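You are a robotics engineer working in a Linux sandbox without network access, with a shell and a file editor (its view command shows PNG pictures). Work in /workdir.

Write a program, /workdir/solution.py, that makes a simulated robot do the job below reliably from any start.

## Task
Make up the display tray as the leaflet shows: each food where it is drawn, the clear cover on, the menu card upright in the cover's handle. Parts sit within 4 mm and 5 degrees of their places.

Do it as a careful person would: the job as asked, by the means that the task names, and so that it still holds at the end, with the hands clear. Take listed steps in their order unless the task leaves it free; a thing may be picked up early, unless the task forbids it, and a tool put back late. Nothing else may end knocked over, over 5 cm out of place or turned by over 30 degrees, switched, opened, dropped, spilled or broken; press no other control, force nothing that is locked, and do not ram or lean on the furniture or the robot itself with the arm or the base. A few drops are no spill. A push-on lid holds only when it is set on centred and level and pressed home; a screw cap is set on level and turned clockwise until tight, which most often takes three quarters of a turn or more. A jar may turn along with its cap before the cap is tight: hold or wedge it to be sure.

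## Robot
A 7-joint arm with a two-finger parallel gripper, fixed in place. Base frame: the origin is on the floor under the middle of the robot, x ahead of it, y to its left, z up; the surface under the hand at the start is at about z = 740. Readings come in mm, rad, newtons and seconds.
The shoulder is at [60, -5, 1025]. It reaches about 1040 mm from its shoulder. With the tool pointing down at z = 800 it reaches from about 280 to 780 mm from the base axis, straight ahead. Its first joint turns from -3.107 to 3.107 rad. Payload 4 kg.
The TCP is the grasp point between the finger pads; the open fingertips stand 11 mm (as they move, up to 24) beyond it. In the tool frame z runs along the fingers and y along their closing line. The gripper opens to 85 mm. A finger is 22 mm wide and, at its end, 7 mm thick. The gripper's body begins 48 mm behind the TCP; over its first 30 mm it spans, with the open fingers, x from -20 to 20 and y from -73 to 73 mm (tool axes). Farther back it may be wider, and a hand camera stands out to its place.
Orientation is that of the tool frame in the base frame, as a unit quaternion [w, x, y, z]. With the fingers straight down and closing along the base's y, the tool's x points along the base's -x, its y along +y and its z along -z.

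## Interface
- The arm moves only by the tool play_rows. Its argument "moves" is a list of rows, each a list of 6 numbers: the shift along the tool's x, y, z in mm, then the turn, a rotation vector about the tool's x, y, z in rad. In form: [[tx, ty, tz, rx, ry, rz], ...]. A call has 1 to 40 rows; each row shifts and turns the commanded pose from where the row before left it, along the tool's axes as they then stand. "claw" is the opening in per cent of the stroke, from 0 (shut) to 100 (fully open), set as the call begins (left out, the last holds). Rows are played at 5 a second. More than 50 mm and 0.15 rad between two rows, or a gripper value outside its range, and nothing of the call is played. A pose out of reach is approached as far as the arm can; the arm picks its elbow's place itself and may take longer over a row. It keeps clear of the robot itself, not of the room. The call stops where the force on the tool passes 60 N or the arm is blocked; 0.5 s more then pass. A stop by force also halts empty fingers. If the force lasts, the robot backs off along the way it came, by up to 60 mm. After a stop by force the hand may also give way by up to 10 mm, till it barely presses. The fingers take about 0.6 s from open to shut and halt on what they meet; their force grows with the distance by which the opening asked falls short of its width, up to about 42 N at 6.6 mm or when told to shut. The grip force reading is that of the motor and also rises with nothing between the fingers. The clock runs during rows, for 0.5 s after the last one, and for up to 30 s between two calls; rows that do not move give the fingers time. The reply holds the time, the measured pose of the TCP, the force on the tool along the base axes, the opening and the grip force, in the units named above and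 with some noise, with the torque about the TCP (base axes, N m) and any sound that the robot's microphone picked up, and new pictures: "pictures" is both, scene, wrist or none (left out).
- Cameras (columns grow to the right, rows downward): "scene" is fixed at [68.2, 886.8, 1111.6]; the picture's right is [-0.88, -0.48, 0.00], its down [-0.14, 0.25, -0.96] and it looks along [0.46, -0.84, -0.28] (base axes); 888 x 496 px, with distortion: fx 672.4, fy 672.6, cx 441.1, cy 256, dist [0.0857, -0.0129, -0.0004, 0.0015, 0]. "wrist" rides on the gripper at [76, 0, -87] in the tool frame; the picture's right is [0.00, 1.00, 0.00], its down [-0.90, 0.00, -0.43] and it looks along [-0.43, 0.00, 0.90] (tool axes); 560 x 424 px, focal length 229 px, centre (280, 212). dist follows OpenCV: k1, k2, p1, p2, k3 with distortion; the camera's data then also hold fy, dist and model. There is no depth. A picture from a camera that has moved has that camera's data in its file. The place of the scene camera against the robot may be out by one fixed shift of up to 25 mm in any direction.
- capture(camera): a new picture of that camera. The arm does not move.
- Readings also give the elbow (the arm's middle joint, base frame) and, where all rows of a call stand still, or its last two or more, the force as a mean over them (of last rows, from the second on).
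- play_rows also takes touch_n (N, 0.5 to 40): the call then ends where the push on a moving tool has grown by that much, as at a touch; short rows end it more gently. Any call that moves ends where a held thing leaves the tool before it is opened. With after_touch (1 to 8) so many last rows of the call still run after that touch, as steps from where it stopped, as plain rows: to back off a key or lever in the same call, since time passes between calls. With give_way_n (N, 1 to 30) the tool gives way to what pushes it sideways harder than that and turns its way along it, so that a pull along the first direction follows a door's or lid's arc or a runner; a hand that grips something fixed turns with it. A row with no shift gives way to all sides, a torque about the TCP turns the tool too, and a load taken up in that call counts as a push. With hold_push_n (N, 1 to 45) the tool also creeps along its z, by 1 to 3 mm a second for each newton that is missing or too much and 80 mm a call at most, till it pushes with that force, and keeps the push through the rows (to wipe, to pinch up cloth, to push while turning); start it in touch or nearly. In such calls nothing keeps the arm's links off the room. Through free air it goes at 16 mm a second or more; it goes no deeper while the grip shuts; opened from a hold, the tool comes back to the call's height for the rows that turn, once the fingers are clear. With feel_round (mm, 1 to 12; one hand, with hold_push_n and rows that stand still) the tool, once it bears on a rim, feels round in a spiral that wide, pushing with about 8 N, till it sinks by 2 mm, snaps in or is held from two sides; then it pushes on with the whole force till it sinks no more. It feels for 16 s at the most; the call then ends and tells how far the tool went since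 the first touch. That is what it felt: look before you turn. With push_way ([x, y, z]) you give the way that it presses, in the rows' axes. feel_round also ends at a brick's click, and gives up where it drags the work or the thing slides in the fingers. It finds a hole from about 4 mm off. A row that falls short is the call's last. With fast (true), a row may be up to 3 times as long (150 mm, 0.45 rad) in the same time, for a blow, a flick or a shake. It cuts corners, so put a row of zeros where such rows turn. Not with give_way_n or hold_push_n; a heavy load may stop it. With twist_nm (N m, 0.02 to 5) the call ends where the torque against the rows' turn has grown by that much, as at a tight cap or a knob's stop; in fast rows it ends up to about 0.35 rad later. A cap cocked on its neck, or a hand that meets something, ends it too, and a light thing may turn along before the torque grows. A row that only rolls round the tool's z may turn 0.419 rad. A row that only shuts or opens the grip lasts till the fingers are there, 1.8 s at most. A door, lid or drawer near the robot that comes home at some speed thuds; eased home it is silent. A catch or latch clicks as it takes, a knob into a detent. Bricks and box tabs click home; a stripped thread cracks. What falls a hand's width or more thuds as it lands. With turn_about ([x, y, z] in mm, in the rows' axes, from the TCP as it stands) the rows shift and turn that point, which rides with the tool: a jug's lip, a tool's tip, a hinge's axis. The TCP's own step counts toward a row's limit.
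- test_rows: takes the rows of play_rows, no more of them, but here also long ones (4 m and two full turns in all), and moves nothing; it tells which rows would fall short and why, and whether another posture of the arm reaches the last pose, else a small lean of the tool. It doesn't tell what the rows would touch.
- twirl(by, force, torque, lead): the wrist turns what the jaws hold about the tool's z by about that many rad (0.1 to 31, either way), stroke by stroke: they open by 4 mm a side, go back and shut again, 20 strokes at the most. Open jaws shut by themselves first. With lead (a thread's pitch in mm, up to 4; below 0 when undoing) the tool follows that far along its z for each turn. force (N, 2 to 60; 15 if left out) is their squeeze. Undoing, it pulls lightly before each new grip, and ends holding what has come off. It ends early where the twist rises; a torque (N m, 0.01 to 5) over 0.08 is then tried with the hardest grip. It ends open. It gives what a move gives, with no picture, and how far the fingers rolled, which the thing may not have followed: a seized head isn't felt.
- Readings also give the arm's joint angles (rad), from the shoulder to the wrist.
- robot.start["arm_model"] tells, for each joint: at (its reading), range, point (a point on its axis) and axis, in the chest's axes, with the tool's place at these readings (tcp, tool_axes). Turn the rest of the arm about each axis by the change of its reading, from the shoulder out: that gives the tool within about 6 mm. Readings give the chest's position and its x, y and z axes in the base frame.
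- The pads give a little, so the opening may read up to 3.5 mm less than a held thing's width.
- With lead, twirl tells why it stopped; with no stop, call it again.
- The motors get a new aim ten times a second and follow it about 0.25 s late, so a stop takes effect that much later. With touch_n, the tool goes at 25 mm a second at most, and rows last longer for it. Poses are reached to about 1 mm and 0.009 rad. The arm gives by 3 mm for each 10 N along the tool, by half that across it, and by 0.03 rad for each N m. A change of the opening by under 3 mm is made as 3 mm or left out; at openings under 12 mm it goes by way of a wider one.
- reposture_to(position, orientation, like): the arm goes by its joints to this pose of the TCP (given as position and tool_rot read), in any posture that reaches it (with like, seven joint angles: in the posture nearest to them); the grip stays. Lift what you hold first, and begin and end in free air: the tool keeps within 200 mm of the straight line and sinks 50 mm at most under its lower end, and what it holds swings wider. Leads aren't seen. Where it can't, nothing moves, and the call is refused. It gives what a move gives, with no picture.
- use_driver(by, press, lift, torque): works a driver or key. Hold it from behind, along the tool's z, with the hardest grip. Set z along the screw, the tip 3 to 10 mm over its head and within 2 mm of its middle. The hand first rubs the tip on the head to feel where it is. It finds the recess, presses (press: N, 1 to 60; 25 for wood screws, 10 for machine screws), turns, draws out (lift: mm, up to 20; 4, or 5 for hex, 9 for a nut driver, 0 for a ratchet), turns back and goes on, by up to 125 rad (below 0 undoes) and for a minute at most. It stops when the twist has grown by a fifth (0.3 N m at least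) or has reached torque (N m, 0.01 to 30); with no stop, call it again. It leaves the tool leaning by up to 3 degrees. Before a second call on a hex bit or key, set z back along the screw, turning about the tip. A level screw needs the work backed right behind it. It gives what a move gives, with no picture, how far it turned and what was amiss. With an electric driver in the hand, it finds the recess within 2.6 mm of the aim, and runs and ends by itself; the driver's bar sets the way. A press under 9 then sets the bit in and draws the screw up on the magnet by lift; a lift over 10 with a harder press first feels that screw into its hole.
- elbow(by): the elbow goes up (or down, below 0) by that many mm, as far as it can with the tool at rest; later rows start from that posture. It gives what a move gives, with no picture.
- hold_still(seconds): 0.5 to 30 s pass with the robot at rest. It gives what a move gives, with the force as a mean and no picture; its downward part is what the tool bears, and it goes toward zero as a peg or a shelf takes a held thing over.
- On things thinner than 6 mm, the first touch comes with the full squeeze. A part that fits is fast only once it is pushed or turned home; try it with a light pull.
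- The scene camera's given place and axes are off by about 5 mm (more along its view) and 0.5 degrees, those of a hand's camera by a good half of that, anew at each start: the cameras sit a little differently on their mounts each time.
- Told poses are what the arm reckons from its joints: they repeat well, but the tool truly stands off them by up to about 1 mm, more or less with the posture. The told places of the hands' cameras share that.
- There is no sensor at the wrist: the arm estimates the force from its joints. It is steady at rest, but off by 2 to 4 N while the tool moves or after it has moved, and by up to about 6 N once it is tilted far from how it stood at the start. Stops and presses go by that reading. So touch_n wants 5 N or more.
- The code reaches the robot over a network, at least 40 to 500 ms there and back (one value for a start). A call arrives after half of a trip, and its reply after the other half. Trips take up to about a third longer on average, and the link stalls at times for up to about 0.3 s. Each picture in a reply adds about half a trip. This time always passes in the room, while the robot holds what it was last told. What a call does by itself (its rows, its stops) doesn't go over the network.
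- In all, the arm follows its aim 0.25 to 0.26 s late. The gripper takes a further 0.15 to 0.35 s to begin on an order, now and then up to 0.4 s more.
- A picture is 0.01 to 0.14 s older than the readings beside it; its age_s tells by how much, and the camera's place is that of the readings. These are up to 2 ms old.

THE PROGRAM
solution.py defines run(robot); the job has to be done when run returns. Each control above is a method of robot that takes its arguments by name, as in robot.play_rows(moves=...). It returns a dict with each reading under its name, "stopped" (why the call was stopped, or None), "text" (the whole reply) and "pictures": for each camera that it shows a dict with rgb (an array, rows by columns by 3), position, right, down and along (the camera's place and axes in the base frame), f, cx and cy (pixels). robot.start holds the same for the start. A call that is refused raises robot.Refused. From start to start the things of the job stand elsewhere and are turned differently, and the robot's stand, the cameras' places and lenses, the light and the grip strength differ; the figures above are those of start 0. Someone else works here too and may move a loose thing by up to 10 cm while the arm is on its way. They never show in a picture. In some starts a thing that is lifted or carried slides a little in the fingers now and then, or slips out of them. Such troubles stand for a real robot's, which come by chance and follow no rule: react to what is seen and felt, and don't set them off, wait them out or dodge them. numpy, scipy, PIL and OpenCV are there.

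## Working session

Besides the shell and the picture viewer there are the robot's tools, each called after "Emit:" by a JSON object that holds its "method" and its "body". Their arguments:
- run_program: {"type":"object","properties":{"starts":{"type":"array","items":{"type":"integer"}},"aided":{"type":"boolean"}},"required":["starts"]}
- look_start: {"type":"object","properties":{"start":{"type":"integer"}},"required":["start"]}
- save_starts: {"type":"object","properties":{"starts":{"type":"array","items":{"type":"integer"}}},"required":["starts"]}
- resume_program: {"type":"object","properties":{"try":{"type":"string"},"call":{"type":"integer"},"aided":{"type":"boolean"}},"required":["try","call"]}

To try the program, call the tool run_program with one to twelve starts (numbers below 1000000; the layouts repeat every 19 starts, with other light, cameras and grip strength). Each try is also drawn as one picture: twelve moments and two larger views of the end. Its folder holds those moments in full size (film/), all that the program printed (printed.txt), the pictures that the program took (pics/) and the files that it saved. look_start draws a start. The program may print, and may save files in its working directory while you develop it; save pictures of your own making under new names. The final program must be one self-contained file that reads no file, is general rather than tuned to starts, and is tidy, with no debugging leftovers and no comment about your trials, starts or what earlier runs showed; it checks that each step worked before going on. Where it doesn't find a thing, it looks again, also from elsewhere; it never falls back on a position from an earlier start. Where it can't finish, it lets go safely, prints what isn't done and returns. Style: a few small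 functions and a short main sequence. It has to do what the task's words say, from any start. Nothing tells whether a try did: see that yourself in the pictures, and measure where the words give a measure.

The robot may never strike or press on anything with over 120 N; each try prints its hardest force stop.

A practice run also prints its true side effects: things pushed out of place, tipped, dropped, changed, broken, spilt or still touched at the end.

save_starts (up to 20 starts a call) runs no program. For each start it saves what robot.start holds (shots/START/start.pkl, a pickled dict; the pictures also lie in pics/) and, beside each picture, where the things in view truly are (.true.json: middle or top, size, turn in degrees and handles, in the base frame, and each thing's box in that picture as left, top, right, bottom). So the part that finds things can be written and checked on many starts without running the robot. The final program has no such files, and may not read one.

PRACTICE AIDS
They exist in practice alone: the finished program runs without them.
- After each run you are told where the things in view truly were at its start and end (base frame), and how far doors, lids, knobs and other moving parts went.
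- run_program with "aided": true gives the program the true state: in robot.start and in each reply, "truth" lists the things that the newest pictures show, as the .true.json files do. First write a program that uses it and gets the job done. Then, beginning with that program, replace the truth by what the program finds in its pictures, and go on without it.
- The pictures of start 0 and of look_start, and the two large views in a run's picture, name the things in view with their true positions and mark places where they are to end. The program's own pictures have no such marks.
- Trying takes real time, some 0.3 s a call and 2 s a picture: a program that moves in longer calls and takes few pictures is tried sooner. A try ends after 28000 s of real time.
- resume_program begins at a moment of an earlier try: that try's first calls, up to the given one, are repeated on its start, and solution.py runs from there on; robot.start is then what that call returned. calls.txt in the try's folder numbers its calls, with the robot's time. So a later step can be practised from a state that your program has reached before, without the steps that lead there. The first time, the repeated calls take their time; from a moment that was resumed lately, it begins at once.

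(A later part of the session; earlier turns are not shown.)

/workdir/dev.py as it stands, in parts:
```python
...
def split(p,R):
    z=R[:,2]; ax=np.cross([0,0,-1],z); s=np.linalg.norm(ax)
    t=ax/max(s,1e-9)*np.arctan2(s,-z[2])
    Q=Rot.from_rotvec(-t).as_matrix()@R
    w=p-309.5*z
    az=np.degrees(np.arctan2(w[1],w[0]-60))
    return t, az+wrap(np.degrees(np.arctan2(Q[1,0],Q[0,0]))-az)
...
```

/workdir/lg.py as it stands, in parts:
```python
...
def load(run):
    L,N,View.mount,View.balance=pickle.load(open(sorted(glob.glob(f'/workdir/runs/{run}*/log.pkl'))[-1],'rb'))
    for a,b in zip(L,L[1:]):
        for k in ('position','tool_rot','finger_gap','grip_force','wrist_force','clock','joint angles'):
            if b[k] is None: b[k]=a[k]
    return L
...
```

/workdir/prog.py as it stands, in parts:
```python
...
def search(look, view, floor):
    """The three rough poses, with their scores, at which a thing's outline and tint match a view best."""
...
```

View /workdir/v/m104.png

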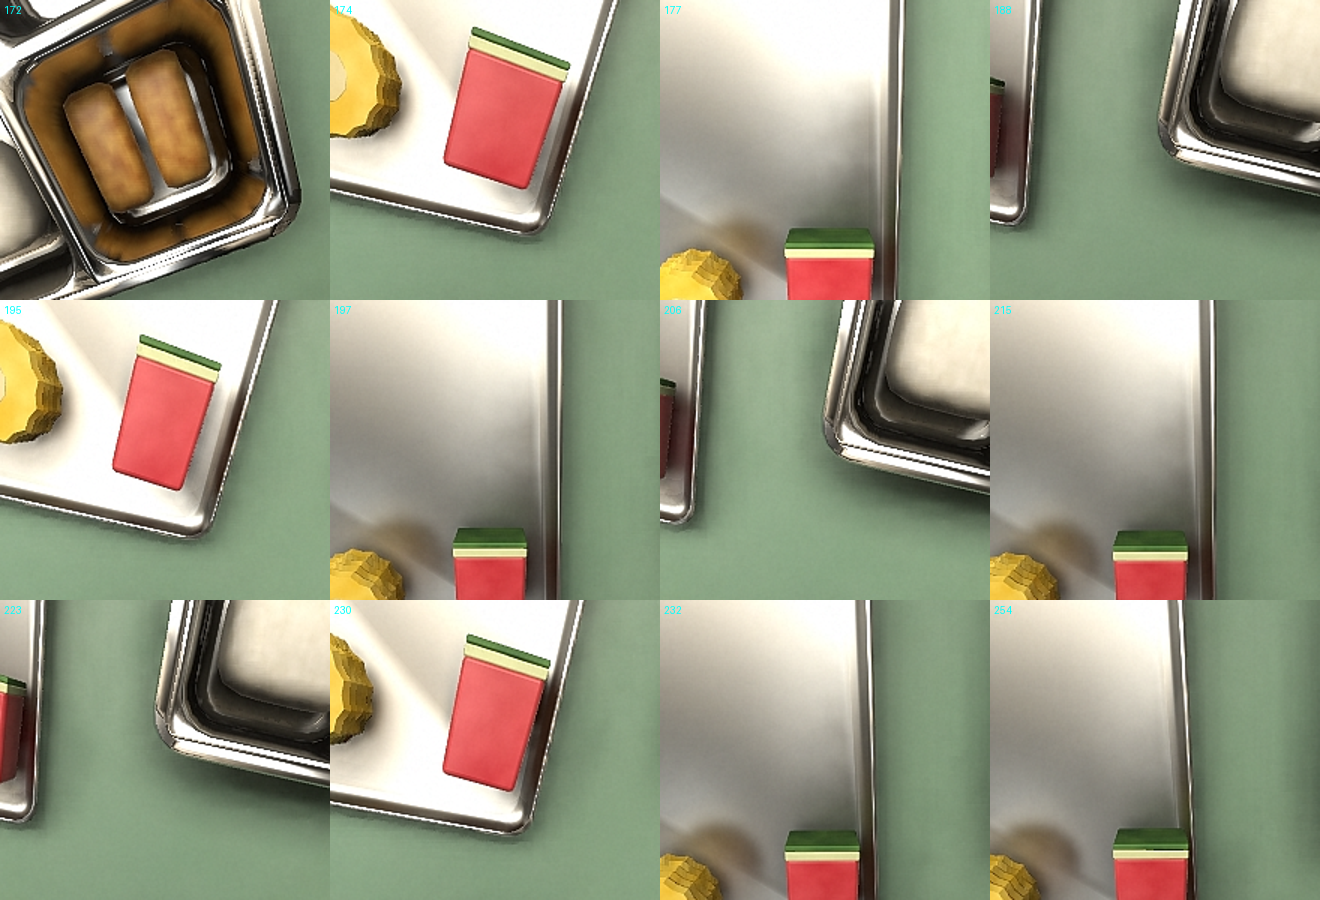

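```bash
cd /workdir && cat ex14.py; echo ------; cat ex13.py; echo -----; cat ex12.py; echo; for d in runs/05[6-9]* runs/06* runs/07[0-5]*; do echo "== $(basename $d)"; head -c 700 $d/printed.txt; done | cut -c1-260 | head -150
```

```text
# closing while rising
import sys; sys.path.insert(0,'/workdir')
from prog import *
RATE,DS=.8,1.2
exec(open('/workdir/variant').read())
def run(robot):
    arm=Arm(robot); sc=Scene(arm); sc.calibrate()
    for name in ('chicken','melon','inner tempeh','fritter'):
        hold=HOLDS[kind(name)]; out=[]
        for k in range(16):
            if k%4==0:
                sc.find(name)
                take,give=plan_grip(hold,LOOKS[kind(name)].period,sc.poses[name],within(sc.poses['tray'],FOODS[name]))
                hand=hand_on(sc.poses[name],take)
                arm.travel(raised(hand,60),hold.width+14); arm.lower(hand,5,10)
            arm.grip(hold.width+3.5); arm.go(raised(hand,-2*RATE),1)
            arm.play([[0,0,-RATE,0,0,0]]*8,raised(arm.hand,8*RATE),hold.squeeze+(DS if name!='fritter' else 0))
            out.append('%.0f%s'%(arm.squeeze,'!%.0f'%arm.gap if arm.stopped else '')); bad=arm.stopped and name!='fritter'
            arm.go(raised(hand,1),2); arm.grip(hold.width+3.5)
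            if k%4==3 or bad: arm.grip(hold.width+10); arm.travel(raised(arm.hand,80))
            if bad: break
        print(name,' '.join(out))
------
# when in the call does the trouble come?
import sys; sys.path.insert(0,'/workdir')
from prog import *
def run(robot):
    arm=Arm(robot); sc=Scene(arm); sc.calibrate()
    for name,n in (('chicken',25),('melon',25),('inner tempeh',25),('outer tempeh',1),('fritter',25),('rice',1)):
        hold=HOLDS[kind(name)]; sc.find(name); out=[]
        take,give=plan_grip(hold,LOOKS[kind(name)].period,sc.poses[name],within(sc.poses['tray'],FOODS[name]))
        hand=hand_on(sc.poses[name],take)
        arm.travel(raised(hand,60),hold.width+14); arm.lower(hand,5,10)
        for k in range(8):
            t0=robot.play_rows(moves=[[0]*6]*8,claw=(hold.width+3.5)/.85)['clock']
            r=robot.play_rows(moves=[[0]*6]*n,claw=(hold.squeeze+1.2)/.85)
            out.append('%.1fs %.1f/%.0f%s'%(r['clock']-t0,r['finger_gap'],r['grip_force'],'!'+r['stopped'][15:17] if r['stopped'] else ''))
            if n==1:
                for j in range(3):
                    r=robot.hold_still(seconds=.5); out[-1]+=' %.1f/%.0f'%(r['finger_gap'],r['grip_force'])
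        print(name,n,'; '.join(out))
        arm.grip(hold.width+10); arm.travel(raised(arm.hand,80))
-----
# many squeezes under one policy, counting dents
import sys; sys.path.insert(0,'/workdir')
import prog
from prog import *
POLICY=open('/workdir/policy').read().strip()
def run(robot):
    arm=Arm(robot); sc=Scene(arm); sc.calibrate(); rng=np.random.default_rng(5); res=[]
    for name in ('chicken','melon'):
        hold=HOLDS[kind(name)]; sc.find(name); out=[]; bangs=0; dent=''
        for k in range(105 if name in('chicken','melon') else 30):
            if k%15==0:
                if k: arm.grip(hold.width+10); arm.travel(raised(arm.hand,80)); sc.find(name)
                take,give=plan_grip(hold,LOOKS[kind(name)].period,sc.poses[name],within(sc.poses['tray'],FOODS[name]))
                hand=hand_on(sc.poses[name],take)
                arm.travel(raised(hand,60),hold.width+14); arm.lower(hand,5,10)
            aim=hand+pose_of(*rng.uniform(-.8,.8,2),0,rng.uniform(-2,2))
            steps=eval(POLICY,dict(w=hold.width,s=hold.squeeze))
            arm.play([[0]*6]*3+[row(arm.hand,aim)]+[[0]*6]*3,aim,steps[0]); log=[]
            for g in steps[1:]: arm.play([[0,0,-.15,0,0,0]]*8,raised(arm.hand,1.2),g); bangs+=bool(arm.stopped); log.append('%.1f/%.0f%s'%(arm.gap,arm.squeeze,'!' if arm.stopped else ''))
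            if arm.squeeze<1.5 and name!='fritter':
                arm.grip(steps[0]); arm.grip(hold.squeeze); log.append('re %.1f/%.0f'%(arm.gap,arm.squeeze))
                dent+=' [%d: %s]'%(k,' '.join(log))
                if arm.squeeze<4: dent+='DENT'; break
            else: out.append(arm.squeeze)
        res.append('%s n=%d F=%.0f !%d%s'%(name[:3],len(out),np.median(out or [0]),bangs,dent))
        arm.grip(hold.width+10); arm.travel(raised(arm.hand,80))
    print(POLICY,'; '.join(res))

== 056_start78
99 chicken (3.8 -2.7 1.6) true (2.3 -2.8 2.0 0.0)
193 melon (3.1 -0.7 -0.4) true (3.0 0.0 0.0 0.0)
234 inner tempeh (-0.3 2.9 -0.6) true (0.0 3.0 0.0 0.0)
302 card (0.7 -0.1 0.2 0.6) true (-1.0 0.0 0.0 0.0)
The tray is made up.
303 END 0.75: fri 1.8/1, ric 2.0/0, chi 1.6/1, inn 3.0/0, out 1.0/1, mel 1.0/0, cor 0.0/1, cov 1.4/0, car 1.0/0
== 057_start78
clock: 171.0
position: [625.2, -330.2, 771.6]
tool_rot: [-0.008, 0.944, -0.33, -0.023]
wrist_force: [0.3, 4.5, 1.5]
mean force: [-0.5, 3.22, 1.51]
torque: [-0.64, 0.11, 0.04]
finger_gap: 43.6
grip_force: 0.0
joint angles: [-0.579, 1.136, -0.133, 0.841, 0.122, 1.218, -0.195]
elbow: [375.9, -213.9, 1203.0]
joints allow a turn about the tool's z of: [3.142, -3.491]
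chest position: [0.0, 0.1, 1024.7]
chest axes: [[1.0, 0.0, 0.0], [0.0, 1.0, 0.0], [0.0, 0.0, 1.0]]
stopped in row 8: the held thing left the tool; the commanded pose is now the measured one
[('fried chicken piece', [630.0, -333.0, 759.0], -34.0, 0)]
== 058_start78
clock: 168.5
position: [625.4, -330.2, 771.4]
tool_rot: [-0.007, 0.944, -0.329, -0.023]
wrist_force: [-0.4, 2.6, 1.1]
mean force: [-0.4, 2.59, 0.99]
torque: [-0.36, 0.05, 0.04]
finger_gap: 49.2
grip_force: 0.0
joint angles: [-0.579, 1.136, -0.133, 0.841, 0.122, 1.216, -0.197]
elbow: [375.9, -212.9, 1203.0]
joints allow a turn about the tool's z of: [3.142, -3.491]
chest position: [0.0, 0.1, 1024.7]
chest axes: [[1.0, 0.0, 0.0], [0.0, 1.0, 0.0], [0.0, 0.0, 1.0]]
[('fried chicken piece', [630.0, -332.0, 759.0], -36.0, 0)]
== 059_start67
chicken 44.8:46.5/2.6 44.3:46.5/3.3 43.8:45.9/3.5 43.3:45.9/4.9 42.8:45.9/4.8 42.3:45.9/5.4 41.8:45.6/7.3 41.3:45.6/8.7 40.8:45.6/9.2 40.3:45.6/9.7 39.8:45.6/10.5 39.3:45.3/11.7 38.3:45.3/12.2 37.3:45.3/16.5
fritter 46.5:49.2/0.0! 46.0:46.8/1.1 45.5:46.8/1.7 45.0:47.7/0.0! 44.5:45.6/1.9 44.0:45.3/1.4 43.5:53.1/0.0! 43.0:44.4/2.6 42.5:47.7/9.2! 42.0:44.1/3.2 41.5:43.2/3.3 41.0:43.2/3.1 40.0:42.3/4.3 39.0:42.0/5.5
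rice 51.5:52.8/2.1 51.0:52.8/2.2 50.5:52.5/3.0 50.0:51.9/3.4 49.5:51.9/3.9 49.0:51.6/6.1 48.5:51.6/5.5 48.0:51.3/8.4 47.5:51.3/7.1 47.0:51.3/7.9 46.5:50.7/10.0 46.0:50.7/9.4 45.0:50.7/11.2 44.0:50.4/12.2
inner tempeh 24.8:25.5/1.4 24.3:25.5/1.6 23.8:25.2/3.1 23.3:25.2/4.0 22.8:25.2/4== 059_start78
chicken 44.8:44.8/0.2! 44.3:44.0/0.1 43.8:44.0/0.0 43.3:43.2/0.5 42.8:43.2/0.0 42.3:42.8/1.3 41.8:42.8/1.0 41.3:42.0/0.1! 40.8:40.8/0.0 40.3:40.8/0.1 39.8:40.4/0.8 39.3:40.0/2.4 38.3:39.2/5.4 37.3:38.4/3.0!
fritter 46.5:46.0/0.9 46.0:45.2/2.5 45.5:45.6/1.4 45.0:44.4/2.5 44.5:46.0/0.2! 44.0:42.8/2.1 43.5:43.2/2.0 43.0:43.6/1.5 42.5:43.2/2.2 42.0:42.8/2.6 41.5:42.0/1.1! 41.0:40.0/2.3 40.0:40.4/2.3 39.0:39.6/1.5!
rice 51.5:52.0/1.0 51.0:51.6/2.0 50.5:51.6/2.7 50.0:50.8/5.5 49.5:50.8/4.9 49.0:50.4/5.9 48.5:58.4/1.0! 48.0:52.0/0.0! 47.5:48.4/2.8 47.0:47.6/6.5 46.5:48.0/4.4 46.0:46.8/3.3! 45.0:46.4/5.1 44.0:46.0/10.4
inner tempeh 24.8:25.6/1.1 24.3:24.4/0.1! 23.8:24.4/0.0 23.3:23.2/0.1 22.8:23.2/0== 060_start78
[{'name': 'fried chicken piece', 'centre': [630.0, -332.0, 759.0], 'size': [71.0, 48.0, 30.0], 'yaw': -36.0, 'tilt': 0, 'foot_top_z': [744.0, 774.0]}]
43.6 0.0 stopped in row 7: the held thing left the tool; the commanded pose is now the measured one [625.2, -330.2, 771.6] [-0.2, 2.4, 0.9]
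[{'name': 'fried chicken piece', 'centre': [630.0, -333.0, 759.0], 'size': [71.0, 48.0, 30.0], 'yaw': -34.0, 'tilt': 0, 'foot_top_z': [744.0, 774.0]}]
49.5 49.6 0.0 None [625.2, -330.2, 771.6] [-0.2, 2.4, 1.0]
42.3 42.8 0.0 None [625.2, -330.2, 771.6] [-0.2, 2.3, 1.1]
49.5 49.6 0.0 None [625.2, -330.2, 771.6] [-0.2, 2.4, 1.1]
42.3 42.8 0.1 None [625.2, -330.2, 771.6] [-0.1, 2.4, 1.1]
49.5 49.6 0.0 None [62== 061_start78
46.1:46.8/1.0 45.5:45.6/5.0 45.0:46.0/3.8 46.1:46.8/0.1 43.0:44.8/9.9 45.4:46.0/2.8 42.3:44.4/10.1 44.5:45.2/5.3 44.0:45.2/5.5 43.0:45.2/6.9 42.3:44.8/9.7 42.3:44.8/9.2
== 062_start44
chicken 8 11 11 11 9 11 12 11 11 11 12 11 11 12 12 11
fritter 0! 1 2 1 1! 1 1 2 2 2 2 2 1 2 2 2
rice 11 11 10 11 10 10 12 11 11 11 12 12 11 11 12 11
inner tempeh 12 11 11 11 11 11 11 11 11 11 11 12 11 11 11 12
outer tempeh 12 11 11 11 11 11 12 11 12 11 12 12 11 11 11 11
melon 8 8 8 8 8 8 8 0!D 0!D 2 2D
== 062_start60
chicken 9 10 8 9 9 9 9 12 10 11 10 12 10 11 9 12
fritter 2 2 3 2 3 1 3 2 3 2 3 2 2 2 2 2
rice 8 9 9 6 8 8 8 9 7 7 8 9 9 9 9 9
inner tempeh 12 9 9 9 8 9 8 9 8 9 9 9 9 9 9 8
outer tempeh 9 8 9 8 9 9 8 9 8 8 9 8 9 8 9 9
melon 8 8 9 8 9 9 8 9 8 8 9 8 8 9 9 9
== 062_start78
chicken 10 12 11 11 12 11 9 8 10 10 10 9 10 0!D 5 32!
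fritter 0! 1! 2 0! 0! 2 2 1 2 1 2 2 0! 2 0! 0!
rice 10 10 10 11 11 9 11 10 11 10 10 10 11 10 11 11
inner tempeh 10 10 11 11 11 11 11 11 11 11 11 11 11 11 12 11
outer tempeh 11 10 11 11 12 11 11 11 11 11 11 11 11 11 11 11
melon 10 11 11 10 10 10 10 10 10 9 11 11 12 11 10 11
== 063_start44
(w+3.5,s) chi n=60 F=11 !0; ric n=60 F=11 !0; inn n=60 F=11 !0; out n=60 F=11 !0; mel n=14 F=8 !1 [14: 37.1/1! re 37.4/4]DENT
== 063_start47
(w+3.5,s) chi n=2 F=11 !1 [2: 42.8/0! re 42.8/0]DENT; ric n=60 F=10 !0; inn n=60 F=11 !0; out n=42 F=9 !2 [42: 22.0/0 re 22.0/0]DENT; mel n=60 F=9 !0
== 063_start78
(w+3.5,s) chi n=1 F=10 !1 [1: 42.0/1! re 42.8/0]DENT; ric n=60 F=10 !0; inn n=60 F=11 !0; out n=60 F=11 !0; mel n=19 F=10 !1 [19: 36.9/0 re 36.9/0]DENT
== 064_start44
(w+3.5,(w+3.5+s)/2,s) chi n=32 F=4 !3 [32: 46.4/0 42.5/0! re 42.9/1]DENT; ric n=60 F=11 !0; inn n=60 F=11 !0; out n=60 F=12 !0; mel n=0 F=0 !1 [0: 40.6/1 38.2/0! re 35.9/0]DENT
== 064_start47
(w+3.5,(w+3.5+s)/2,s) chi n=0 F=0 !1 [0: 46.0/5 42.8/0! re 42.8/0]DENT; ric n=60 F=10 !0; inn n=60 F=11 !0; out n=60 F=12 !0; mel n=1 F=9 !1 [1: 40.4/1 36.4/0! re 36.4/1]DENT
== 064_start78
(w+3.5,(w+3.5+s)/2,s) chi n=15 F=10 !1 [15: 46.0/0 42.4/1! re 42.8/0]DENT; ric n=60 F=11 !0; inn n=60 F=9 !0; out n=60 F=9 !0; mel n=0 F=0 !1 [0: 40.8/0 38.4/0! re 36.4/0]DENT
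== 065_start44
(w+3.5,s+1.2) chi n=8 F=6 !1 [8: 53.4/0! re 43.7/3]DENT; mel n=2 F=5 !1 [2: 37.4/0! re 36.7/0]DENT; inn n=10 F=6 !1 [10: 23.0/0! re 22.6/3]DENT
== 065_start47
(w+3.5,s+1.2) chi n=1 F=7 !1 [1: 43.9/0! re 42.8/0]DENT; mel n=93 F=4 !2 [93: 37.6/0! re 36.4/0]DENT; inn n=4 F=6 !1 [4: 26.8/1! re 22.8/1]DENT
== 065_start78
(w+3.5,s+1.2) chi n=1 F=6 !1 [1: 45.2/0! re 42.4/1]DENT; mel n=1 F=6 !1 [1: 39.6/0! re 36.9/1]DENT; inn n=2 F=7 !1 [2: 26.4/0! re 22.0/0]DENT
== 066_start44
(w+3.5,s-.8) chi n=105 F=12 !0; mel n=46 F=11 !2 [46: 35.9/0! re 36.7/0]DENT; inn n=105 F=16 !0; fri n=45 F=2 !3
== 066_start47
(w+3.5,s-.8) chi n=47 F=11 !1 [47: 41.6/0 re 42.8/0]DENT; mel n=105 F=12 !0; inn n=105 F=15 !0; fri n=45 F=1 !2
== 066_start78
(w+3.5,s-.8) chi n=7 F=12 !1 [7: 42.8/0! re 42.8/0]DENT; mel n=105 F=11 !0; inn n=105 F=11 !0; fri n=45 F=1 !11
== 067_start44
(w+13,s) chi n=105 F=11 !0; mel n=17 F=8 !1 [17: 36.7/0! re 36.7/0]DENT; inn n=105 F=11 !0; fri n=45 F=2 !1
== 067_start47
(w+13,s) chi n=1 F=11 !1 [1: 42.0/0! re 42.0/0]DENT; mel n=105 F=9 !0; inn n=104 F=10 !1 [76: 32.0/0! re 24.4/11]; fri n=45 F=1 !3
== 067_start78
(w+13,s) chi n=1 F=10 !1 [1: 52.0/0! re 42.8/0]DENT; mel n=7 F=9 !1 [7: 37.2/1 re 36.9/1]DENT; inn n=105 F=11 !0; fri n=45 F=2 !5
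== 068_start44
(w+3.5,s-1.7) chi n=105 F=14 !0; mel n=70 F=9 !1 [70: 35.1/0! re 35.9/0]DENT; inn n=30 F=16 !0; ric n=30 F=16 !0
== 068_start47
(w+3.5,s-1.7) chi n=1 F=8 !1 [1: 41.2/0! re 42.0/0]DENT; mel n=6 F=10 !1 [6: 34.5/0! re 36.4/0]DENT; inn n=30 F=17 !0; ric n=30 F=15 !0
== 068_start78
(w+3.5,s-1.7) chi n=0 F=0 !1 [0: 41.6/1! re 42.4/0]DENT; mel n=105 F=11 !0; inn n=30 F=13 !0; ric n=30 F=12 !0
== 069_start47
(w+3.5,s-.5) chi n=0 F=0 !1 [0: 42.0/0! re 42.0/0]DENT; mel n=9 F=11 !1 [9: 35.6/0! re 36.8/0]DENT
== 069_start78
(w+3.5,s-.5) chi n=1 F=9 !1 [1: 43.2/0! re 42.4/0]DENT; mel n=22 F=9 !1 [22: 37.6/0! re 36.9/0]DENT
== 070_start47
(w+3.5,s-.4) chi n=0 F=0 !1 [0: 42.4/0! re 42.4/0]DENT; mel n=5 F=6 !2 [5: 38.4/0! re 36.4/0]DENT
== 070_start78
(w+3.5,s-.4) chi n=0 F=0 !1 [0: 45.2/0! re 42.4/1]DENT; mel n=64 F=10 !0
== 071_start47
(w+3.5,s-.4) chi n=0 F=0 !1 [0: 50.8/1! re 42.8/0]DENT
== 071_start78
(w+3.5,s-.4) chi n=0 F=0 !1 [0: 42.0/0! re 42.0/0]DENT
== 072_start47
(w+3.5,w+.3,w+3.5,s) chi n=1 F=10 !1 [1: 46.8/1 50.1/0 42.4/0! re 42.4/0]DENT; mel n=4 F=11 !2 [4: 41.6/0 44.9/0 36.4/0! re 36.4/0]DENT
== 072_start78
(w+3.5,w+.3,w+3.5,s) chi n=6 F=8 !2 [6: 46.8/0 49.6/0 44.8/0! re 42.8/0]DENT; mel n=48 F=10 !0
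== 073_start78
chicken 25 6.0s 45.6/6; 6.3s 45.2/8; 2.8s 44.8/0!10; 5.9s 43.6/0; 6.1s 43.6/0; 6.1s 43.6/0; 6.1s 43.6/0; 6.1s 43.6/0
melon 25 2.2s 39.2/4!6:; 6.1s 38.8/6; 2.2s 39.6/0!7:; 5.9s 37.2/0; 6.0s 37.2/0; 6.1s 37.2/0; 6.1s 37.2/0; 6.0s 37.2/0
inner tempeh 25 5.9s 24.8/5; 2.3s 23.2/0!7:; 6.2s 23.2/0; 6.0s 23.2/0; 6.1s 23.2/0; 5.9s 23.2/0; 6.1s 23.2/0; 6.2s 23.2/0
outer tempeh 1 1.3s 24.8/5 24.8/5 24.8/5 24.8/6; 2.3s 29.1/0 24.0/0 24.0/0 24.0/0; 1.4s 24.0/0 24.0/0 24.0/0 24.0/0; 1.2s 24.0/0 24.0/0 24.0/0 24.0/0; 1.1s 24.0/0 24.0/0 24.0/0 24.0/0; 1.3s 24.0/0 24.0/0 24.0/0 24.0/0; 1.3s 24.0/0 24.0/0 24.0/0 24.0/0; 1.4s 24
fritter 25 1.9s 46.0/4!6:; 2.0s 46.0/0!5:; 6.7s 45.2/1; 6== 074_start47
chicken 6 5!45
melon 0!47
inner tempeh 8 6 0!24
fritter 4 0!46 1 1 1 1 0!46 2 0 0!45 1 1 0!45 2 1 0!45
== 074_start78
chicken 6 7 5 0!44
melon 6 0!38
inner tempeh 0!23
fritter 2 2 0!45 1 1 2 1 2 1 1 2 1 1 1 0 2
== 075_start47
(w+3.5,s-.9) chi n=24 F=11 !0
== 075_start71
(w+3.5,s-.9) chi n=24 F=11 !0
== 075_start78
(w+3.5,s-.9) chi n=24 F=10 !0
```

```bash
cd /workdir && cat > solution.py <<'E'
def run(robot):
    def show(t,r): print(t,r['clock'],'gap',r['finger_gap'],'F',r['grip_force'],r['wrist_force'],r['position'],(r.get('stopped') or '')[:150])
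    show('start',robot.start)
    for g in (44.5,35.4,44.5,35.4):
        show(g,robot.play_rows(moves=[[0]*6]*8,claw=100*g/85))
E
```

```text
(no output)
```

Emit:
{"method": "resume_program", "body": {"try": "078_start104", "call": 148}}

```text
start 104: the program ran to its end; ended at 325 s after 4 calls; force stops 0; side effects: show melon broken; picture: runs/079_start104/film.png
truly, at the start (base frame, mm): display tray middle [625.0, -114.0, 763.0], turned 91.0 degrees; rice block middle [567.0, 266.0, 763.0], turned 0.0 degrees; vegetable fritter middle [572.0, 185.0, 755.0], turned -70.0 degrees; fried chicken piece middle [568.0, 103.0, 759.0], turned 7.0 degrees; tempeh finger middle [463.0, 285.0, 753.0], turned -2.0 degrees; tempeh finger middle [466.0, 231.0, 753.0], turned 3.0 degrees; corn round middle [464.0, 167.0, 761.0], turned -90.0 degrees; watermelon block middle [467.0, 95.0, 757.0], turned -94.0 degrees; clear tray cover middle [560.0, -478.0, 776.0], turned 39.0 degrees; menu card middle [706.0, 165.0, 778.0], turned -87.0 degrees; portion pan middle [516.0, 188.0, 746.0], turned -90.0 degrees
truly, at the end (base frame, mm): display tray middle [626.0, -115.0, 763.0], turned 91.0 degrees; rice block middle [538.0, -73.0, 762.0], turned -89.0 degrees; vegetable fritter middle [612.0, -71.0, 754.0], turned 91.0 degrees; fried chicken piece middle [709.0, -70.0, 758.0], turned 152.0 degrees; tempeh finger middle [538.0, -150.0, 753.0], turned 1.0 degrees; tempeh finger middle [539.0, -182.0, 753.0], turned 1.0 degrees; corn round middle [464.0, 167.0, 761.0], turned -90.0 degrees; watermelon block middle [467.0, 96.0, 757.0], turned -94.0 degrees; clear tray cover middle [560.0, -478.0, 776.0], turned 39.0 degrees; menu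 card middle [706.0, 165.0, 778.0], turned -87.0 degrees; portion pan middle [516.0, 188.0, 746.0], turned -90.0 degrees; card stand middle [707.0, 165.0, 751.0], turned 3.0 degrees
start 314.9 gap 54.7 F 0.1 [0.3, 0.0, 1.8] [467.4, 95.4, 774.7] 
44.5 317.4 gap 44.9 F 0.0 [0.2, 0.0, 1.6] [467.4, 95.4, 774.8] 
35.4 319.6 gap 35.6 F 0.1 [0.4, 0.3, 1.3] [467.3, 95.3, 774.6] stopped in row 7: the held thing left the tool; the commanded pose is now the measured one
44.5 322.2 gap 44.9 F 0.1 [0.4, 0.3, 1.3] [467.3, 95.3, 774.6] 
35.4 324.6 gap 35.6 F 0.2 [0.4, 0.3, 1.3] [467.3, 95.3, 774.6]
```

```bash
cd /workdir && cp prog.py solution.py && cp prog.py prog_f.py && for r in 063_start44 066_start44 069_start47 070_start47 071_start47 072_start47 075_start47; do echo "== $r"; cat runs/$r/solution.py | head -c 600; ls runs/$r; done; cat > t44.py <<'E'
import glob,re,numpy as np
D=[];A=[]
for d in sorted(glob.glob('runs/06[3-9]*')+glob.glob('runs/07[0-2]*')):
    line=open(d+'/printed.txt').read().strip(); pol,rest=line.split(' ',1); rng=np.random.default_rng(5)
    for part in rest.split('; '):
        nm=part[:3]; n=int(re.search(r'n=(\d+)',part)[1]); ks=[int(k) for k in re.findall(r'\[(\d+):',part)]
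        tot=n+len(ks); prev=np.zeros(3)
        for k in range(tot):
            o=np.r_[rng.uniform(-.8,.8,2),rng.uniform(-2,2)]
            if k%15==0: prev=np.zeros(3)
            rec=(d[5:],pol,nm,k,*np.round(o,2),*np.round(o-prev,2)); prev=o
            if nm in('chi','mel','inn','out'): (D if k in ks else A).append(rec)
for r in D: print(*r)
for nm in('chi','mel'):
    a=np.array([r[4:] for r in A if r[2]==nm]); b=np.array([r[4:] for r in D if r[2]==nm])
    print(nm,len(a),len(b),'median |dyaw| ok',np.median(abs(a[:,5])),'dent',np.median(abs(b[:,5])))
E
python t44.py
```

```text
== 063_start44
import sys; sys.path.insert(0,'/workdir')
from ex11 import run
calls.txt
film
film.png
pics
printed.txt
solution.py
== 066_start44
import sys; sys.path.insert(0,'/workdir')
from ex11 import run
calls.txt
film
film.png
pics
printed.txt
solution.py
== 069_start47
import sys; sys.path.insert(0,'/workdir')
from ex12 import run
calls.txt
film
film.png
pics
printed.txt
solution.py
== 070_start47
import sys; sys.path.insert(0,'/workdir')
from ex11 import run
calls.txt
film
film.png
pics
printed.txt
solution.py
== 071_start47
import sys; sys.path.insert(0,'/workdir')
from ex11 import run
calls.txt
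film
film.png
pics
printed.txt
solution.py
== 072_start47
import sys; sys.path.insert(0,'/workdir')
from ex11 import run
calls.txt
film
film.png
pics
printed.txt
solution.py
== 075_start47
import sys; sys.path.insert(0,'/workdir')
from ex11 import run
calls.txt
film
film.png
pics
printed.txt
solution.py
063_start44 (w+3.5,s) mel 14 0.45 0.19 1.13 1.03 -0.3 -0.76
063_start47 (w+3.5,s) chi 2 -0.15 -0.73 -1.8 0.2 -0.01 -1.34
063_start47 (w+3.5,s) out 42 -0.15 -0.42 -0.32 0.11 0.15 0.06
063_start78 (w+3.5,s) chi 1 -0.34 -0.71 -0.47 -0.83 -1.21 -0.53
063_start78 (w+3.5,s) mel 19 0.41 -0.16 -1.94 0.05 -0.09 -2.18
064_start44 (w+3.5,(w+3.5+s)/2,s) chi 32 0.52 -0.55 -0.38 0.79 -1.33 0.87
064_start44 (w+3.5,(w+3.5+s)/2,s) mel 0 -0.16 0.64 0.39 -0.16 0.64 0.39
064_start47 (w+3.5,(w+3.5+s)/2,s) chi 0 0.49 0.49 0.06 0.49 0.49 0.06
064_start47 (w+3.5,(w+3.5+s)/2,s) mel 1 -0.22 0.28 1.28 -0.15 0.54 2.81
064_start78 (w+3.5,(w+3.5+s)/2,s) chi 15 0.01 0.01 -1.06 0.01 0.01 -1.06
064_start78 (w+3.5,(w+3.5+s)/2,s) mel 0 -0.57 0.53 -0.05 -0.57 0.53 -0.05
065_start44 (w+3.5,s+1.2) chi 8 0.29 0.59 -1.09 0.65 -0.02 0.65
065_start44 (w+3.5,s+1.2) mel 2 -0.1 -0.47 -0.7 -0.43 0.32 -0.71
065_start44 (w+3.5,s+1.2) inn 10 0.22 -0.2 1.19 -0.01 0.43 0.43
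065_start47 (w+3.5,s+1.2) chi 1 -0.34 -0.71 -0.47 -0.83 -1.21 -0.53
065_start47 (w+3.5,s+1.2) mel 93 -0.04 -0.04 1.52 -0.78 0.54 0.39
065_start47 (w+3.5,s+1.2) inn 4 0.25 -0.5 -0.51 -0.48 -0.78 0.71
065_start78 (w+3.5,s+1.2) chi 1 -0.34 -0.71 -0.47 -0.83 -1.21 -0.53
065_start78 (w+3.5,s+1.2) mel 1 0.8 0.24 -1.06 0.95 0.97 0.74
065_start78 (w+3.5,s+1.2) inn 2 0.28 -0.7 0.22 -0.27 -0.53 0.25
066_start44 (w+3.5,s-.8) mel 46 -0.64 0.11 1.96 -0.8 0.04 1.88
066_start47 (w+3.5,s-.8) chi 47 0.29 0.46 1.76 0.53 0.67 2.1
066_start78 (w+3.5,s-.8) chi 7 -0.37 0.61 -1.74 -0.65 1.31 -1.97
067_start44 (w+13,s) mel 17 -0.39 -0.55 1.17 -0.49 0.18 2.01
067_start47 (w+13,s) chi 1 -0.34 -0.71 -0.47 -0.83 -1.21 -0.53
067_start47 (w+13,s) inn 76 0.42 -0.8 -0.65 0.64 -1.07 -1.92
067_start78 (w+13,s) chi 1 -0.34 -0.71 -0.47 -0.83 -1.21 -0.53
067_start78 (w+13,s) mel 7 0.63 0.6 -1.93 0.35 0.0 -0.84
068_start44 (w+3.5,s-1.7) mel 70 -0.65 -0.24 -0.06 -0.29 -0.74 0.13
068_start47 (w+3.5,s-1.7) chi 1 -0.34 -0.71 -0.47 -0.83 -1.21 -0.53
068_start47 (w+3.5,s-1.7) mel 6 0.29 0.59 -1.09 0.65 -0.02 0.65
068_start78 (w+3.5,s-1.7) chi 0 0.49 0.49 0.06 0.49 0.49 0.06
069_start47 (w+3.5,s-.5) chi 0 0.49 0.49 0.06 0.49 0.49 0.06
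069_start47 (w+3.5,s-.5) mel 9 0.33 -0.8 0.01 -0.3 -1.39 1.94
069_start78 (w+3.5,s-.5) chi 1 -0.34 -0.71 -0.47 -0.83 -1.21 -0.53
069_start78 (w+3.5,s-.5) mel 22 -0.19 0.34 0.45 0.3 0.52 -0.74
070_start47 (w+3.5,s-.4) chi 0 0.49 0.49 0.06 0.49 0.49 0.06
070_start47 (w+3.5,s-.4) mel 5 0.28 -0.7 0.22 -0.27 -0.53 0.25
070_start78 (w+3.5,s-.4) chi 0 0.49 0.49 0.06 0.49 0.49 0.06
071_start47 (w+3.5,s-.4) chi 0 0.49 0.49 0.06 0.49 0.49 0.06
071_start78 (w+3.5,s-.4) chi 0 0.49 0.49 0.06 0.49 0.49 0.06
072_start47 (w+3.5,w+.3,w+3.5,s) chi 1 -0.34 -0.71 -0.47 -0.83 -1.21 -0.53
072_start47 (w+3.5,w+.3,w+3.5,s) mel 4 0.28 -0.7 0.22 -0.27 -0.53 0.25
072_start78 (w+3.5,w+.3,w+3.5,s) chi 6 0.28 -0.7 0.22 -0.27 -0.53 0.25
chi 500 22 median |dyaw| ok 0.96 dent 0.53
mel 908 17 median |dyaw| ok 1.1349999999999998 dent 0.74
```

```bash
cd /workdir && cat ex11.py; cat policy; echo; cat ex10.py | head -40; cat runs/061_start78/solution.py | head -30
```

```text
# many squeezes under one policy, counting dents
import sys; sys.path.insert(0,'/workdir')
import prog
from prog import *
POLICY=open('/workdir/policy').read().strip()
exec(open('/workdir/variant').read())
def run(robot):
    arm=Arm(robot); sc=Scene(arm); sc.calibrate(); rng=np.random.default_rng(); res=[]
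    for name in ('chicken',):
        hold=HOLDS[kind(name)]; sc.find(name); out=[]; bangs=0; dent=''
        for k in range(24):
            if k%3==0:
                if k: arm.grip(hold.width+10); arm.travel(raised(arm.hand,80)); sc.find(name)
                take,give=plan_grip(hold,LOOKS[kind(name)].period,sc.poses[name],within(sc.poses['tray'],FOODS[name]))
                hand=hand_on(sc.poses[name],take)
                arm.travel(raised(hand,60),hold.width+14); arm.lower(hand,5,10)
            aim=hand+pose_of(*rng.uniform(-.8,.8,2),0,rng.uniform(-2,2))
            steps=eval(POLICY,dict(w=hold.width,s=hold.squeeze))
            arm.play([[0]*6]*3+[row(arm.hand,aim)]+[[0]*6]*3,aim,steps[0]); log=[]
            for g in steps[1:]: arm.grip(g); bangs+=bool(arm.stopped); log.append('%.1f/%.0f%s'%(arm.gap,arm.squeeze,'!' if arm.stopped else ''))
            if arm.squeeze<1.5 and name!='fritter':
                arm.grip(steps[0]); arm.grip(hold.squeeze); log.append('re %.1f/%.0f'%(arm.gap,arm.squeeze))
                dent+=' [%d: %s]'%(k,' '.join(log))
                if arm.squeeze<4: dent+='DENT'; break
            else: out.append(arm.squeeze)
        res.append('%s n=%d F=%.0f !%d%s'%(name[:3],len(out),np.median(out or [0]),bangs,dent))
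        arm.grip(hold.width+10); arm.travel(raised(arm.hand,80))
    print(POLICY,'; '.join(res))
(w+3.5,s-.9)

# squeezes each food harder and harder
import sys; sys.path.insert(0,'/workdir')
import prog
from prog import *
def run(robot):
    arm=Arm(robot); sc=Scene(arm); sc.calibrate()
    for name in ('chicken','fritter','rice','inner tempeh','melon','corn'):
        hold=HOLDS[kind(name)]; sc.find(name)
        take,give=plan_grip(hold,LOOKS[kind(name)].period,sc.poses[name],within(sc.poses['tray'],FOODS[name]))
        hand=hand_on(sc.poses[name],take)
        arm.travel(raised(hand,60),hold.width+14); arm.lower(hand,5,10); out=[]
        for d in (2.5,2,1.5,1,.5,0,-.5,-1,-1.5,-2,-2.5,-3,-4,-5):
            arm.grip(hold.width+3.5); arm.grip(hold.squeeze+d); out.append('%.1f:%.1f/%.1f%s'%(hold.squeeze+d,arm.gap,arm.squeeze,'!' if arm.stopped else ''))
        print(name,' '.join(out))
        arm.grip(hold.width+10); arm.travel(raised(hand,80))
def run(robot):
    out=[]
    for g in (46.1,49.5,45.5,49.5,45,49.5,46.1,43,49.5,45.4,42.3,49.5,44.5,49.5,44,49.5,43,49.5,42.3,49.5,42.3):
        r=robot.play_rows(moves=[[0]*6]*8,claw=100*g/85)
        if g<49: out.append('%.1f:%.1f/%.1f%s'%(g,r['finger_gap'],r['grip_force'],'!' if r['stopped'] else ''))
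    print(' '.join(out))
```

```bash
cd /workdir && cat > solution.py <<'E'
def run(robot):
    r=robot.test_rows(moves=[[0]*6]); print(list(r), r.get('clock'))
    read=(lambda:robot.test_rows(moves=[[0]*6])) if 'finger_gap' in r else (lambda:robot.capture(camera='wrist'))
    for g in (33,35.4,37,35.4):
        t0=robot.play_rows(moves=[[0]*6]*8,claw=44.5/.85)['clock']
        r=robot.play_rows(moves=[[0,0,-.05,0,0,0]],claw=g/.85); out=[]
        for k in range(9):
            out.append('%.1f:%.1f/%.0f%s'%(r['clock']-t0,r['finger_gap'],r['grip_force'],'!' if r.get('stopped') else '')); r=read()
        print(g,*out)
E
```

```text
(no output)
```

Emit:
{"method": "resume_program", "body": {"try": "078_start104", "call": 148}}

```text
start 104: the program crashed; ended at 319 s after 4 calls; force stops 0; side effects: show melon is still touched; picture: runs/080_start104/film.png
truly, at the start (base frame, mm): display tray middle [625.0, -114.0, 763.0], turned 91.0 degrees; rice block middle [567.0, 266.0, 763.0], turned 0.0 degrees; vegetable fritter middle [572.0, 185.0, 755.0], turned -70.0 degrees; fried chicken piece middle [568.0, 103.0, 759.0], turned 7.0 degrees; tempeh finger middle [463.0, 285.0, 753.0], turned -2.0 degrees; tempeh finger middle [466.0, 231.0, 753.0], turned 3.0 degrees; corn round middle [464.0, 167.0, 761.0], turned -90.0 degrees; watermelon block middle [467.0, 95.0, 757.0], turned -94.0 degrees; clear tray cover middle [560.0, -478.0, 776.0], turned 39.0 degrees; menu card middle [706.0, 165.0, 778.0], turned -87.0 degrees; portion pan middle [516.0, 188.0, 746.0], turned -90.0 degrees
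truly, at the end (base frame, mm): display tray middle [626.0, -115.0, 763.0], turned 91.0 degrees; rice block middle [538.0, -73.0, 762.0], turned -89.0 degrees; vegetable fritter middle [612.0, -71.0, 754.0], turned 91.0 degrees; fried chicken piece middle [709.0, -70.0, 758.0], turned 152.0 degrees; tempeh finger middle [538.0, -150.0, 753.0], turned 1.0 degrees; tempeh finger middle [539.0, -182.0, 753.0], turned 1.0 degrees; corn round middle [464.0, 167.0, 761.0], turned -90.0 degrees; watermelon block middle [467.0, 96.0, 757.0], turned -94.0 degrees; clear tray cover middle [560.0, -478.0, 776.0], turned 39.0 degrees; menu card middle [706.0, 165.0, 778.0], turned -87.0 degrees; portion pan middle [516.0, 188.0, 746.0], turned -90.0 degrees; card stand middle [707.0, 165.0, 751.0], turned 3.0 degrees
['stopped', 'text', 'every row is in reach', 'pictures'] None
Traceback (most recent call last):
  File "solution.py", line 8, in run
    out.append('%.1f:%.1f/%.0f%s'%(r['clock']-t0,r['finger_gap'],r['grip_force'],'!' if r.get('stopped') else '')); r=read()
                                   ~^^^^^^^^^
KeyError: 'clock'
```

```bash
cd /workdir && cp prog.py solution.py
```

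```text
(no output)
```

```bash
cd /workdir && cat > solution.py <<'E'
def run(robot):
    for g in (33,35.4,37):
        for n in (1,2,3,4):
            out=[]
            for k in range(5):
                t0=robot.play_rows(moves=[[0]*6]*4,claw=44.5/.85)['clock']
                r=robot.play_rows(moves=[[0,0,.02*(-1)**k,0,0,0]]*n,claw=g/.85)
                q=robot.hold_still(seconds=.5)
                out.append('%.1fs %.1f/%.0f%s>%.1f/%.0f;'%(r['clock']-t0,r['finger_gap'],r['grip_force'],'!' if r.get('stopped') else '',q['finger_gap'],q['grip_force']))
                if q['grip_force']<.6 and q['finger_gap']<g+1: print(g,n,*out,'DENT'); return
            print(g,n,*out)
E
```

```text
(no output)
```

Emit:
{"method": "resume_program", "body": {"try": "078_start104", "call": 148}}

```text
start 104: the program ran to its end; ended at 583 s after 180 calls; force stops 0; side effects: show melon is still touched; picture: runs/081_start104/film.png
truly, at the start (base frame, mm): display tray middle [625.0, -114.0, 763.0], turned 91.0 degrees; rice block middle [567.0, 266.0, 763.0], turned 0.0 degrees; vegetable fritter middle [572.0, 185.0, 755.0], turned -70.0 degrees; fried chicken piece middle [568.0, 103.0, 759.0], turned 7.0 degrees; tempeh finger middle [463.0, 285.0, 753.0], turned -2.0 degrees; tempeh finger middle [466.0, 231.0, 753.0], turned 3.0 degrees; corn round middle [464.0, 167.0, 761.0], turned -90.0 degrees; watermelon block middle [467.0, 95.0, 757.0], turned -94.0 degrees; clear tray cover middle [560.0, -478.0, 776.0], turned 39.0 degrees; menu card middle [706.0, 165.0, 778.0], turned -87.0 degrees; portion pan middle [516.0, 188.0, 746.0], turned -90.0 degrees
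truly, at the end (base frame, mm): display tray middle [626.0, -115.0, 763.0], turned 91.0 degrees; rice block middle [538.0, -73.0, 762.0], turned -89.0 degrees; vegetable fritter middle [612.0, -71.0, 754.0], turned 91.0 degrees; fried chicken piece middle [709.0, -70.0, 758.0], turned 152.0 degrees; tempeh finger middle [538.0, -150.0, 753.0], turned 1.0 degrees; tempeh finger middle [539.0, -182.0, 753.0], turned 1.0 degrees; corn round middle [464.0, 167.0, 761.0], turned -90.0 degrees; watermelon block middle [468.0, 96.0, 757.0], turned -94.0 degrees; clear tray cover middle [560.0, -478.0, 776.0], turned 39.0 degrees; menu card middle [706.0, 165.0, 778.0], turned -87.0 degrees; portion pan middle [516.0, 188.0, 746.0], turned -90.0 degrees; card stand middle [707.0, 165.0, 751.0], turned 3.0 degrees
33 1 1.8s 35.2/14>35.2/13; 1.2s 35.6/13>35.6/12; 1.8s 35.6/12>35.6/12; 1.8s 35.6/12>35.6/12; 1.8s 35.6/12>35.6/12;
33 2 1.6s 35.6/12>35.6/12; 1.4s 35.6/11>35.6/12; 1.9s 35.6/12>35.6/12; 1.5s 35.6/12>35.6/12; 1.7s 35.6/12>35.6/12;
33 3 2.1s 35.6/12>35.6/12; 1.8s 35.6/12>35.6/12; 1.6s 35.6/11>35.6/12; 1.6s 35.6/12>35.6/11; 2.1s 35.6/12>35.6/12;
33 4 1.8s 35.6/12>35.6/12; 1.9s 35.6/12>35.6/12; 1.8s 35.6/12>35.6/11; 1.8s 35.6/12>35.6/12; 1.8s 35.6/12>35.6/11;
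35.4 1 1.2s 36.3/5>36.3/5; 1.2s 36.3/4>36.3/5; 1.2s 36.8/4>36.8/4; 1.4s 36.8/4>36.8/4; 1.3s 36.8/4>36.8/4;
35.4 2 1.4s 36.8/4>36.8/4; 1.4s 36.8/5>36.8/4; 1.4s 36.8/5>36.8/4; 1.2s 36.8/5>36.8/4; 1.3s 36.8/4>36.8/4;
35.4 3 1.6s 36.8/4>36.8/4; 1.6s 36.8/4>36.8/4; 1.8s 36.8/5>36.8/5; 1.6s 36.8/4>36.8/4; 1.6s 36.8/5>36.8/5;
35.4 4 1.6s 36.8/5>36.8/5; 2.0s 36.8/4>36.8/4; 1.6s 36.8/5>36.8/4; 1.8s 36.8/4>36.8/4; 1.8s 36.8/5>36.8/5;
37 1 1.2s 37.5/0>37.5/1; 1.2s 37.3/2>37.3/2; 1.0s 37.5/2>37.5/1; 1.2s 38.0/1>38.0/1; 1.2s 37.3/2>37.3/2;
37 2 1.4s 37.5/2>37.5/1; 1.4s 38.0/2>38.0/2; 1.4s 37.3/2>37.3/2; 1.4s 37.5/2>37.5/1; 1.4s 38.0/0>38.0/1;
37 3 1.5s 37.3/2>37.3/2; 1.6s 37.5/1>37.5/2; 1.6s 38.0/1>38.0/1; 1.4s 37.5/2>37.5/2; 1.6s 37.5/2>37.5/1;
37 4 1.8s 37.3/2>37.3/2; 1.6s 37.5/1>37.5/1; 1.9s 37.5/1>37.5/1; 1.8s 37.3/2>37.3/2; 1.8s 37.5/2>37.5/2;
```

```bash
cd /workdir && cp prog.py solution.py
```

```text
(no output)
```

```bash
cd /workdir && cat > t45.py <<'E'
import pickle,glob,os,numpy as np
for d in sorted(glob.glob('runs/054*')+glob.glob('runs/056*')+glob.glob('runs/076*')):
    L=pickle.load(open(d+'/log.pkl','rb'))[0]; seen={}
    for a,e in zip(L,L[1:]):
        nm=[s.split(':')[1] for s in e['stack'] if s.startswith('pick_up:')]
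        if nm and e['stack'][-2:]==['grip','play'] and a['stack']==e['stack'] and e['kw']['claw']<a['kw']['claw'] and nm[0] not in seen and nm[0] not in('cover','card'):
            seen[nm[0]]='%s %.1f:%.1f/%.0f'%(nm[0][:3],e['kw']['claw']*.85,e['finger_gap'],e['grip_force'])
    print(d[5:],' | '.join(seen.values()))
E
python t45.py; python - <<'E'
import json,glob
for s in ('start0','shots/1019'):
    for f in glob.glob('/workdir/'+s+'/pics/*scene.true.json')[:1]:
        T=json.load(open(f)); T=T if isinstance(T,list) else T.get('things',T)
        print([(t['name'][:8],t['size']) for t in T])
E
```

```text
054_start66 fri 44.0:42.8/3 | ric 49.0:51.2/7 | chi 42.3:45.2/10 | inn 22.3:24.8/11 | out 22.3:24.8/11 | mel 36.3:38.5/8 | cor 41.0:44.8/14
054_start67 fri 44.0:45.6/2 | ric 49.0:51.6/6 | chi 42.3:45.6/6 | inn 22.3:25.2/5 | out 22.3:25.2/5 | mel 36.3:39.3/5 | cor 41.0:44.7/8
054_start68 fri 44.0:45.2/2 | ric 49.0:51.6/10 | chi 42.3:44.8/8 | inn 22.3:24.4/10 | out 22.3:24.8/10 | mel 36.3:38.4/10 | cor 41.0:45.6/18
054_start69 fri 44.0:44.3/1 | ric 49.0:51.5/7 | chi 42.3:45.4/8 | inn 22.3:24.8/10 | out 22.3:24.8/7 | mel 36.3:38.5/8 | cor 41.0:44.6/11
054_start70 fri 44.0:43.1/4 | ric 49.0:51.1/8 | chi 42.3:45.6/9 | inn 22.3:24.8/9 | out 22.3:24.8/9 | mel 36.3:38.4/9 | cor 41.0:45.9/14
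054_start71 fri 44.0:44.6/2 | ric 49.0:51.1/8 | chi 42.3:44.6/10 | inn 22.3:24.5/12 | out 22.3:24.5/10 | mel 36.3:38.5/10 | cor 41.0:44.6/21
054_start72 fri 44.0:44.7/1 | ric 49.0:51.6/8 | chi 42.3:45.3/8 | inn 22.3:24.9/10 | out 22.3:24.9/8 | mel 36.3:38.4/8 | cor 41.0:44.4/16
054_start73 fri 44.0:45.1/2 | ric 49.0:51.5/6 | chi 42.3:45.6/7 | inn 22.3:25.2/6 | out 22.3:25.2/6 | mel 36.3:38.9/6 | cor 41.0:45.9/13
054_start74 fri 44.0:45.2/2 | ric 49.0:51.7/7 | chi 42.3:45.6/8 | inn 22.3:24.8/5 | out 22.3:24.8/6 | mel 36.3:38.8/7 | cor 41.0:45.9/12
054_start75 fri 44.0:45.1/2 | ric 49.0:51.4/6 | chi 42.3:45.1/7 | inn 22.3:24.8/6 | out 22.3:24.8/7 | mel 36.3:39.2/6 | cor 41.0:45.9/13
054_start76 fri 44.0:45.1/2 | ric 49.0:51.5/8 | chi 42.3:45.1/9 | inn 22.3:24.9/7 | out 22.3:24.9/6 | mel 36.3:38.9/7 | cor 41.0:45.9/17
054_start77 fri 44.0:44.9/2 | ric 49.0:51.2/8 | chi 42.3:45.2/8 | inn 22.3:24.8/8 | out 22.3:24.8/9 | mel 36.3:38.4/8 | cor 41.0:44.9/12
056_start78 fri 44.0:42.8/4 | ric 49.0:51.1/11 | chi 42.3:44.4/11 | inn 22.3:24.4/13 | out 22.3:24.4/9 | mel 36.3:38.4/10 | cor 41.0:44.8/19
076_start66 fri 44.0:42.8/3 | ric 48.2:50.8/9 | chi 41.4:44.8/16 | inn 21.5:24.5/12
076_start67 fri 44.0:45.3/1 | ric 48.2:51.6/6 | chi 41.4:45.6/7 | inn 21.5:24.9/7
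076_start70 fri 44.0:43.1/3 | ric 48.2:51.1/10 | chi 41.4:45.3/11 | inn 21.5:24.8/11 | out 21.5:24.8/11 | mel 35.4:38.4/8 | cor 41.0:45.9/14
[('display ', [216.0, 296.0, 46.0]), ('rice blo', [76.0, 54.0, 38.0]), ('vegetabl', [55.0, 50.0, 22.0]), ('fried ch', [71.0, 48.0, 30.0]), ('tempeh f', [58.0, 26.0, 19.0]), ('tempeh f', [58.0, 26.0, 19.0]), ('corn rou', [46.0, 44.0, 34.0]), ('watermel', [41.0, 53.0, 26.0]), ('clear tr', [228.0, 308.0, 72.0]), ('menu car', [70.0, 3.0, 60.0]), ('portion ', [260.0, 210.0, 12.0]), ('card sta', [44.0, 100.0, 22.0])]
```

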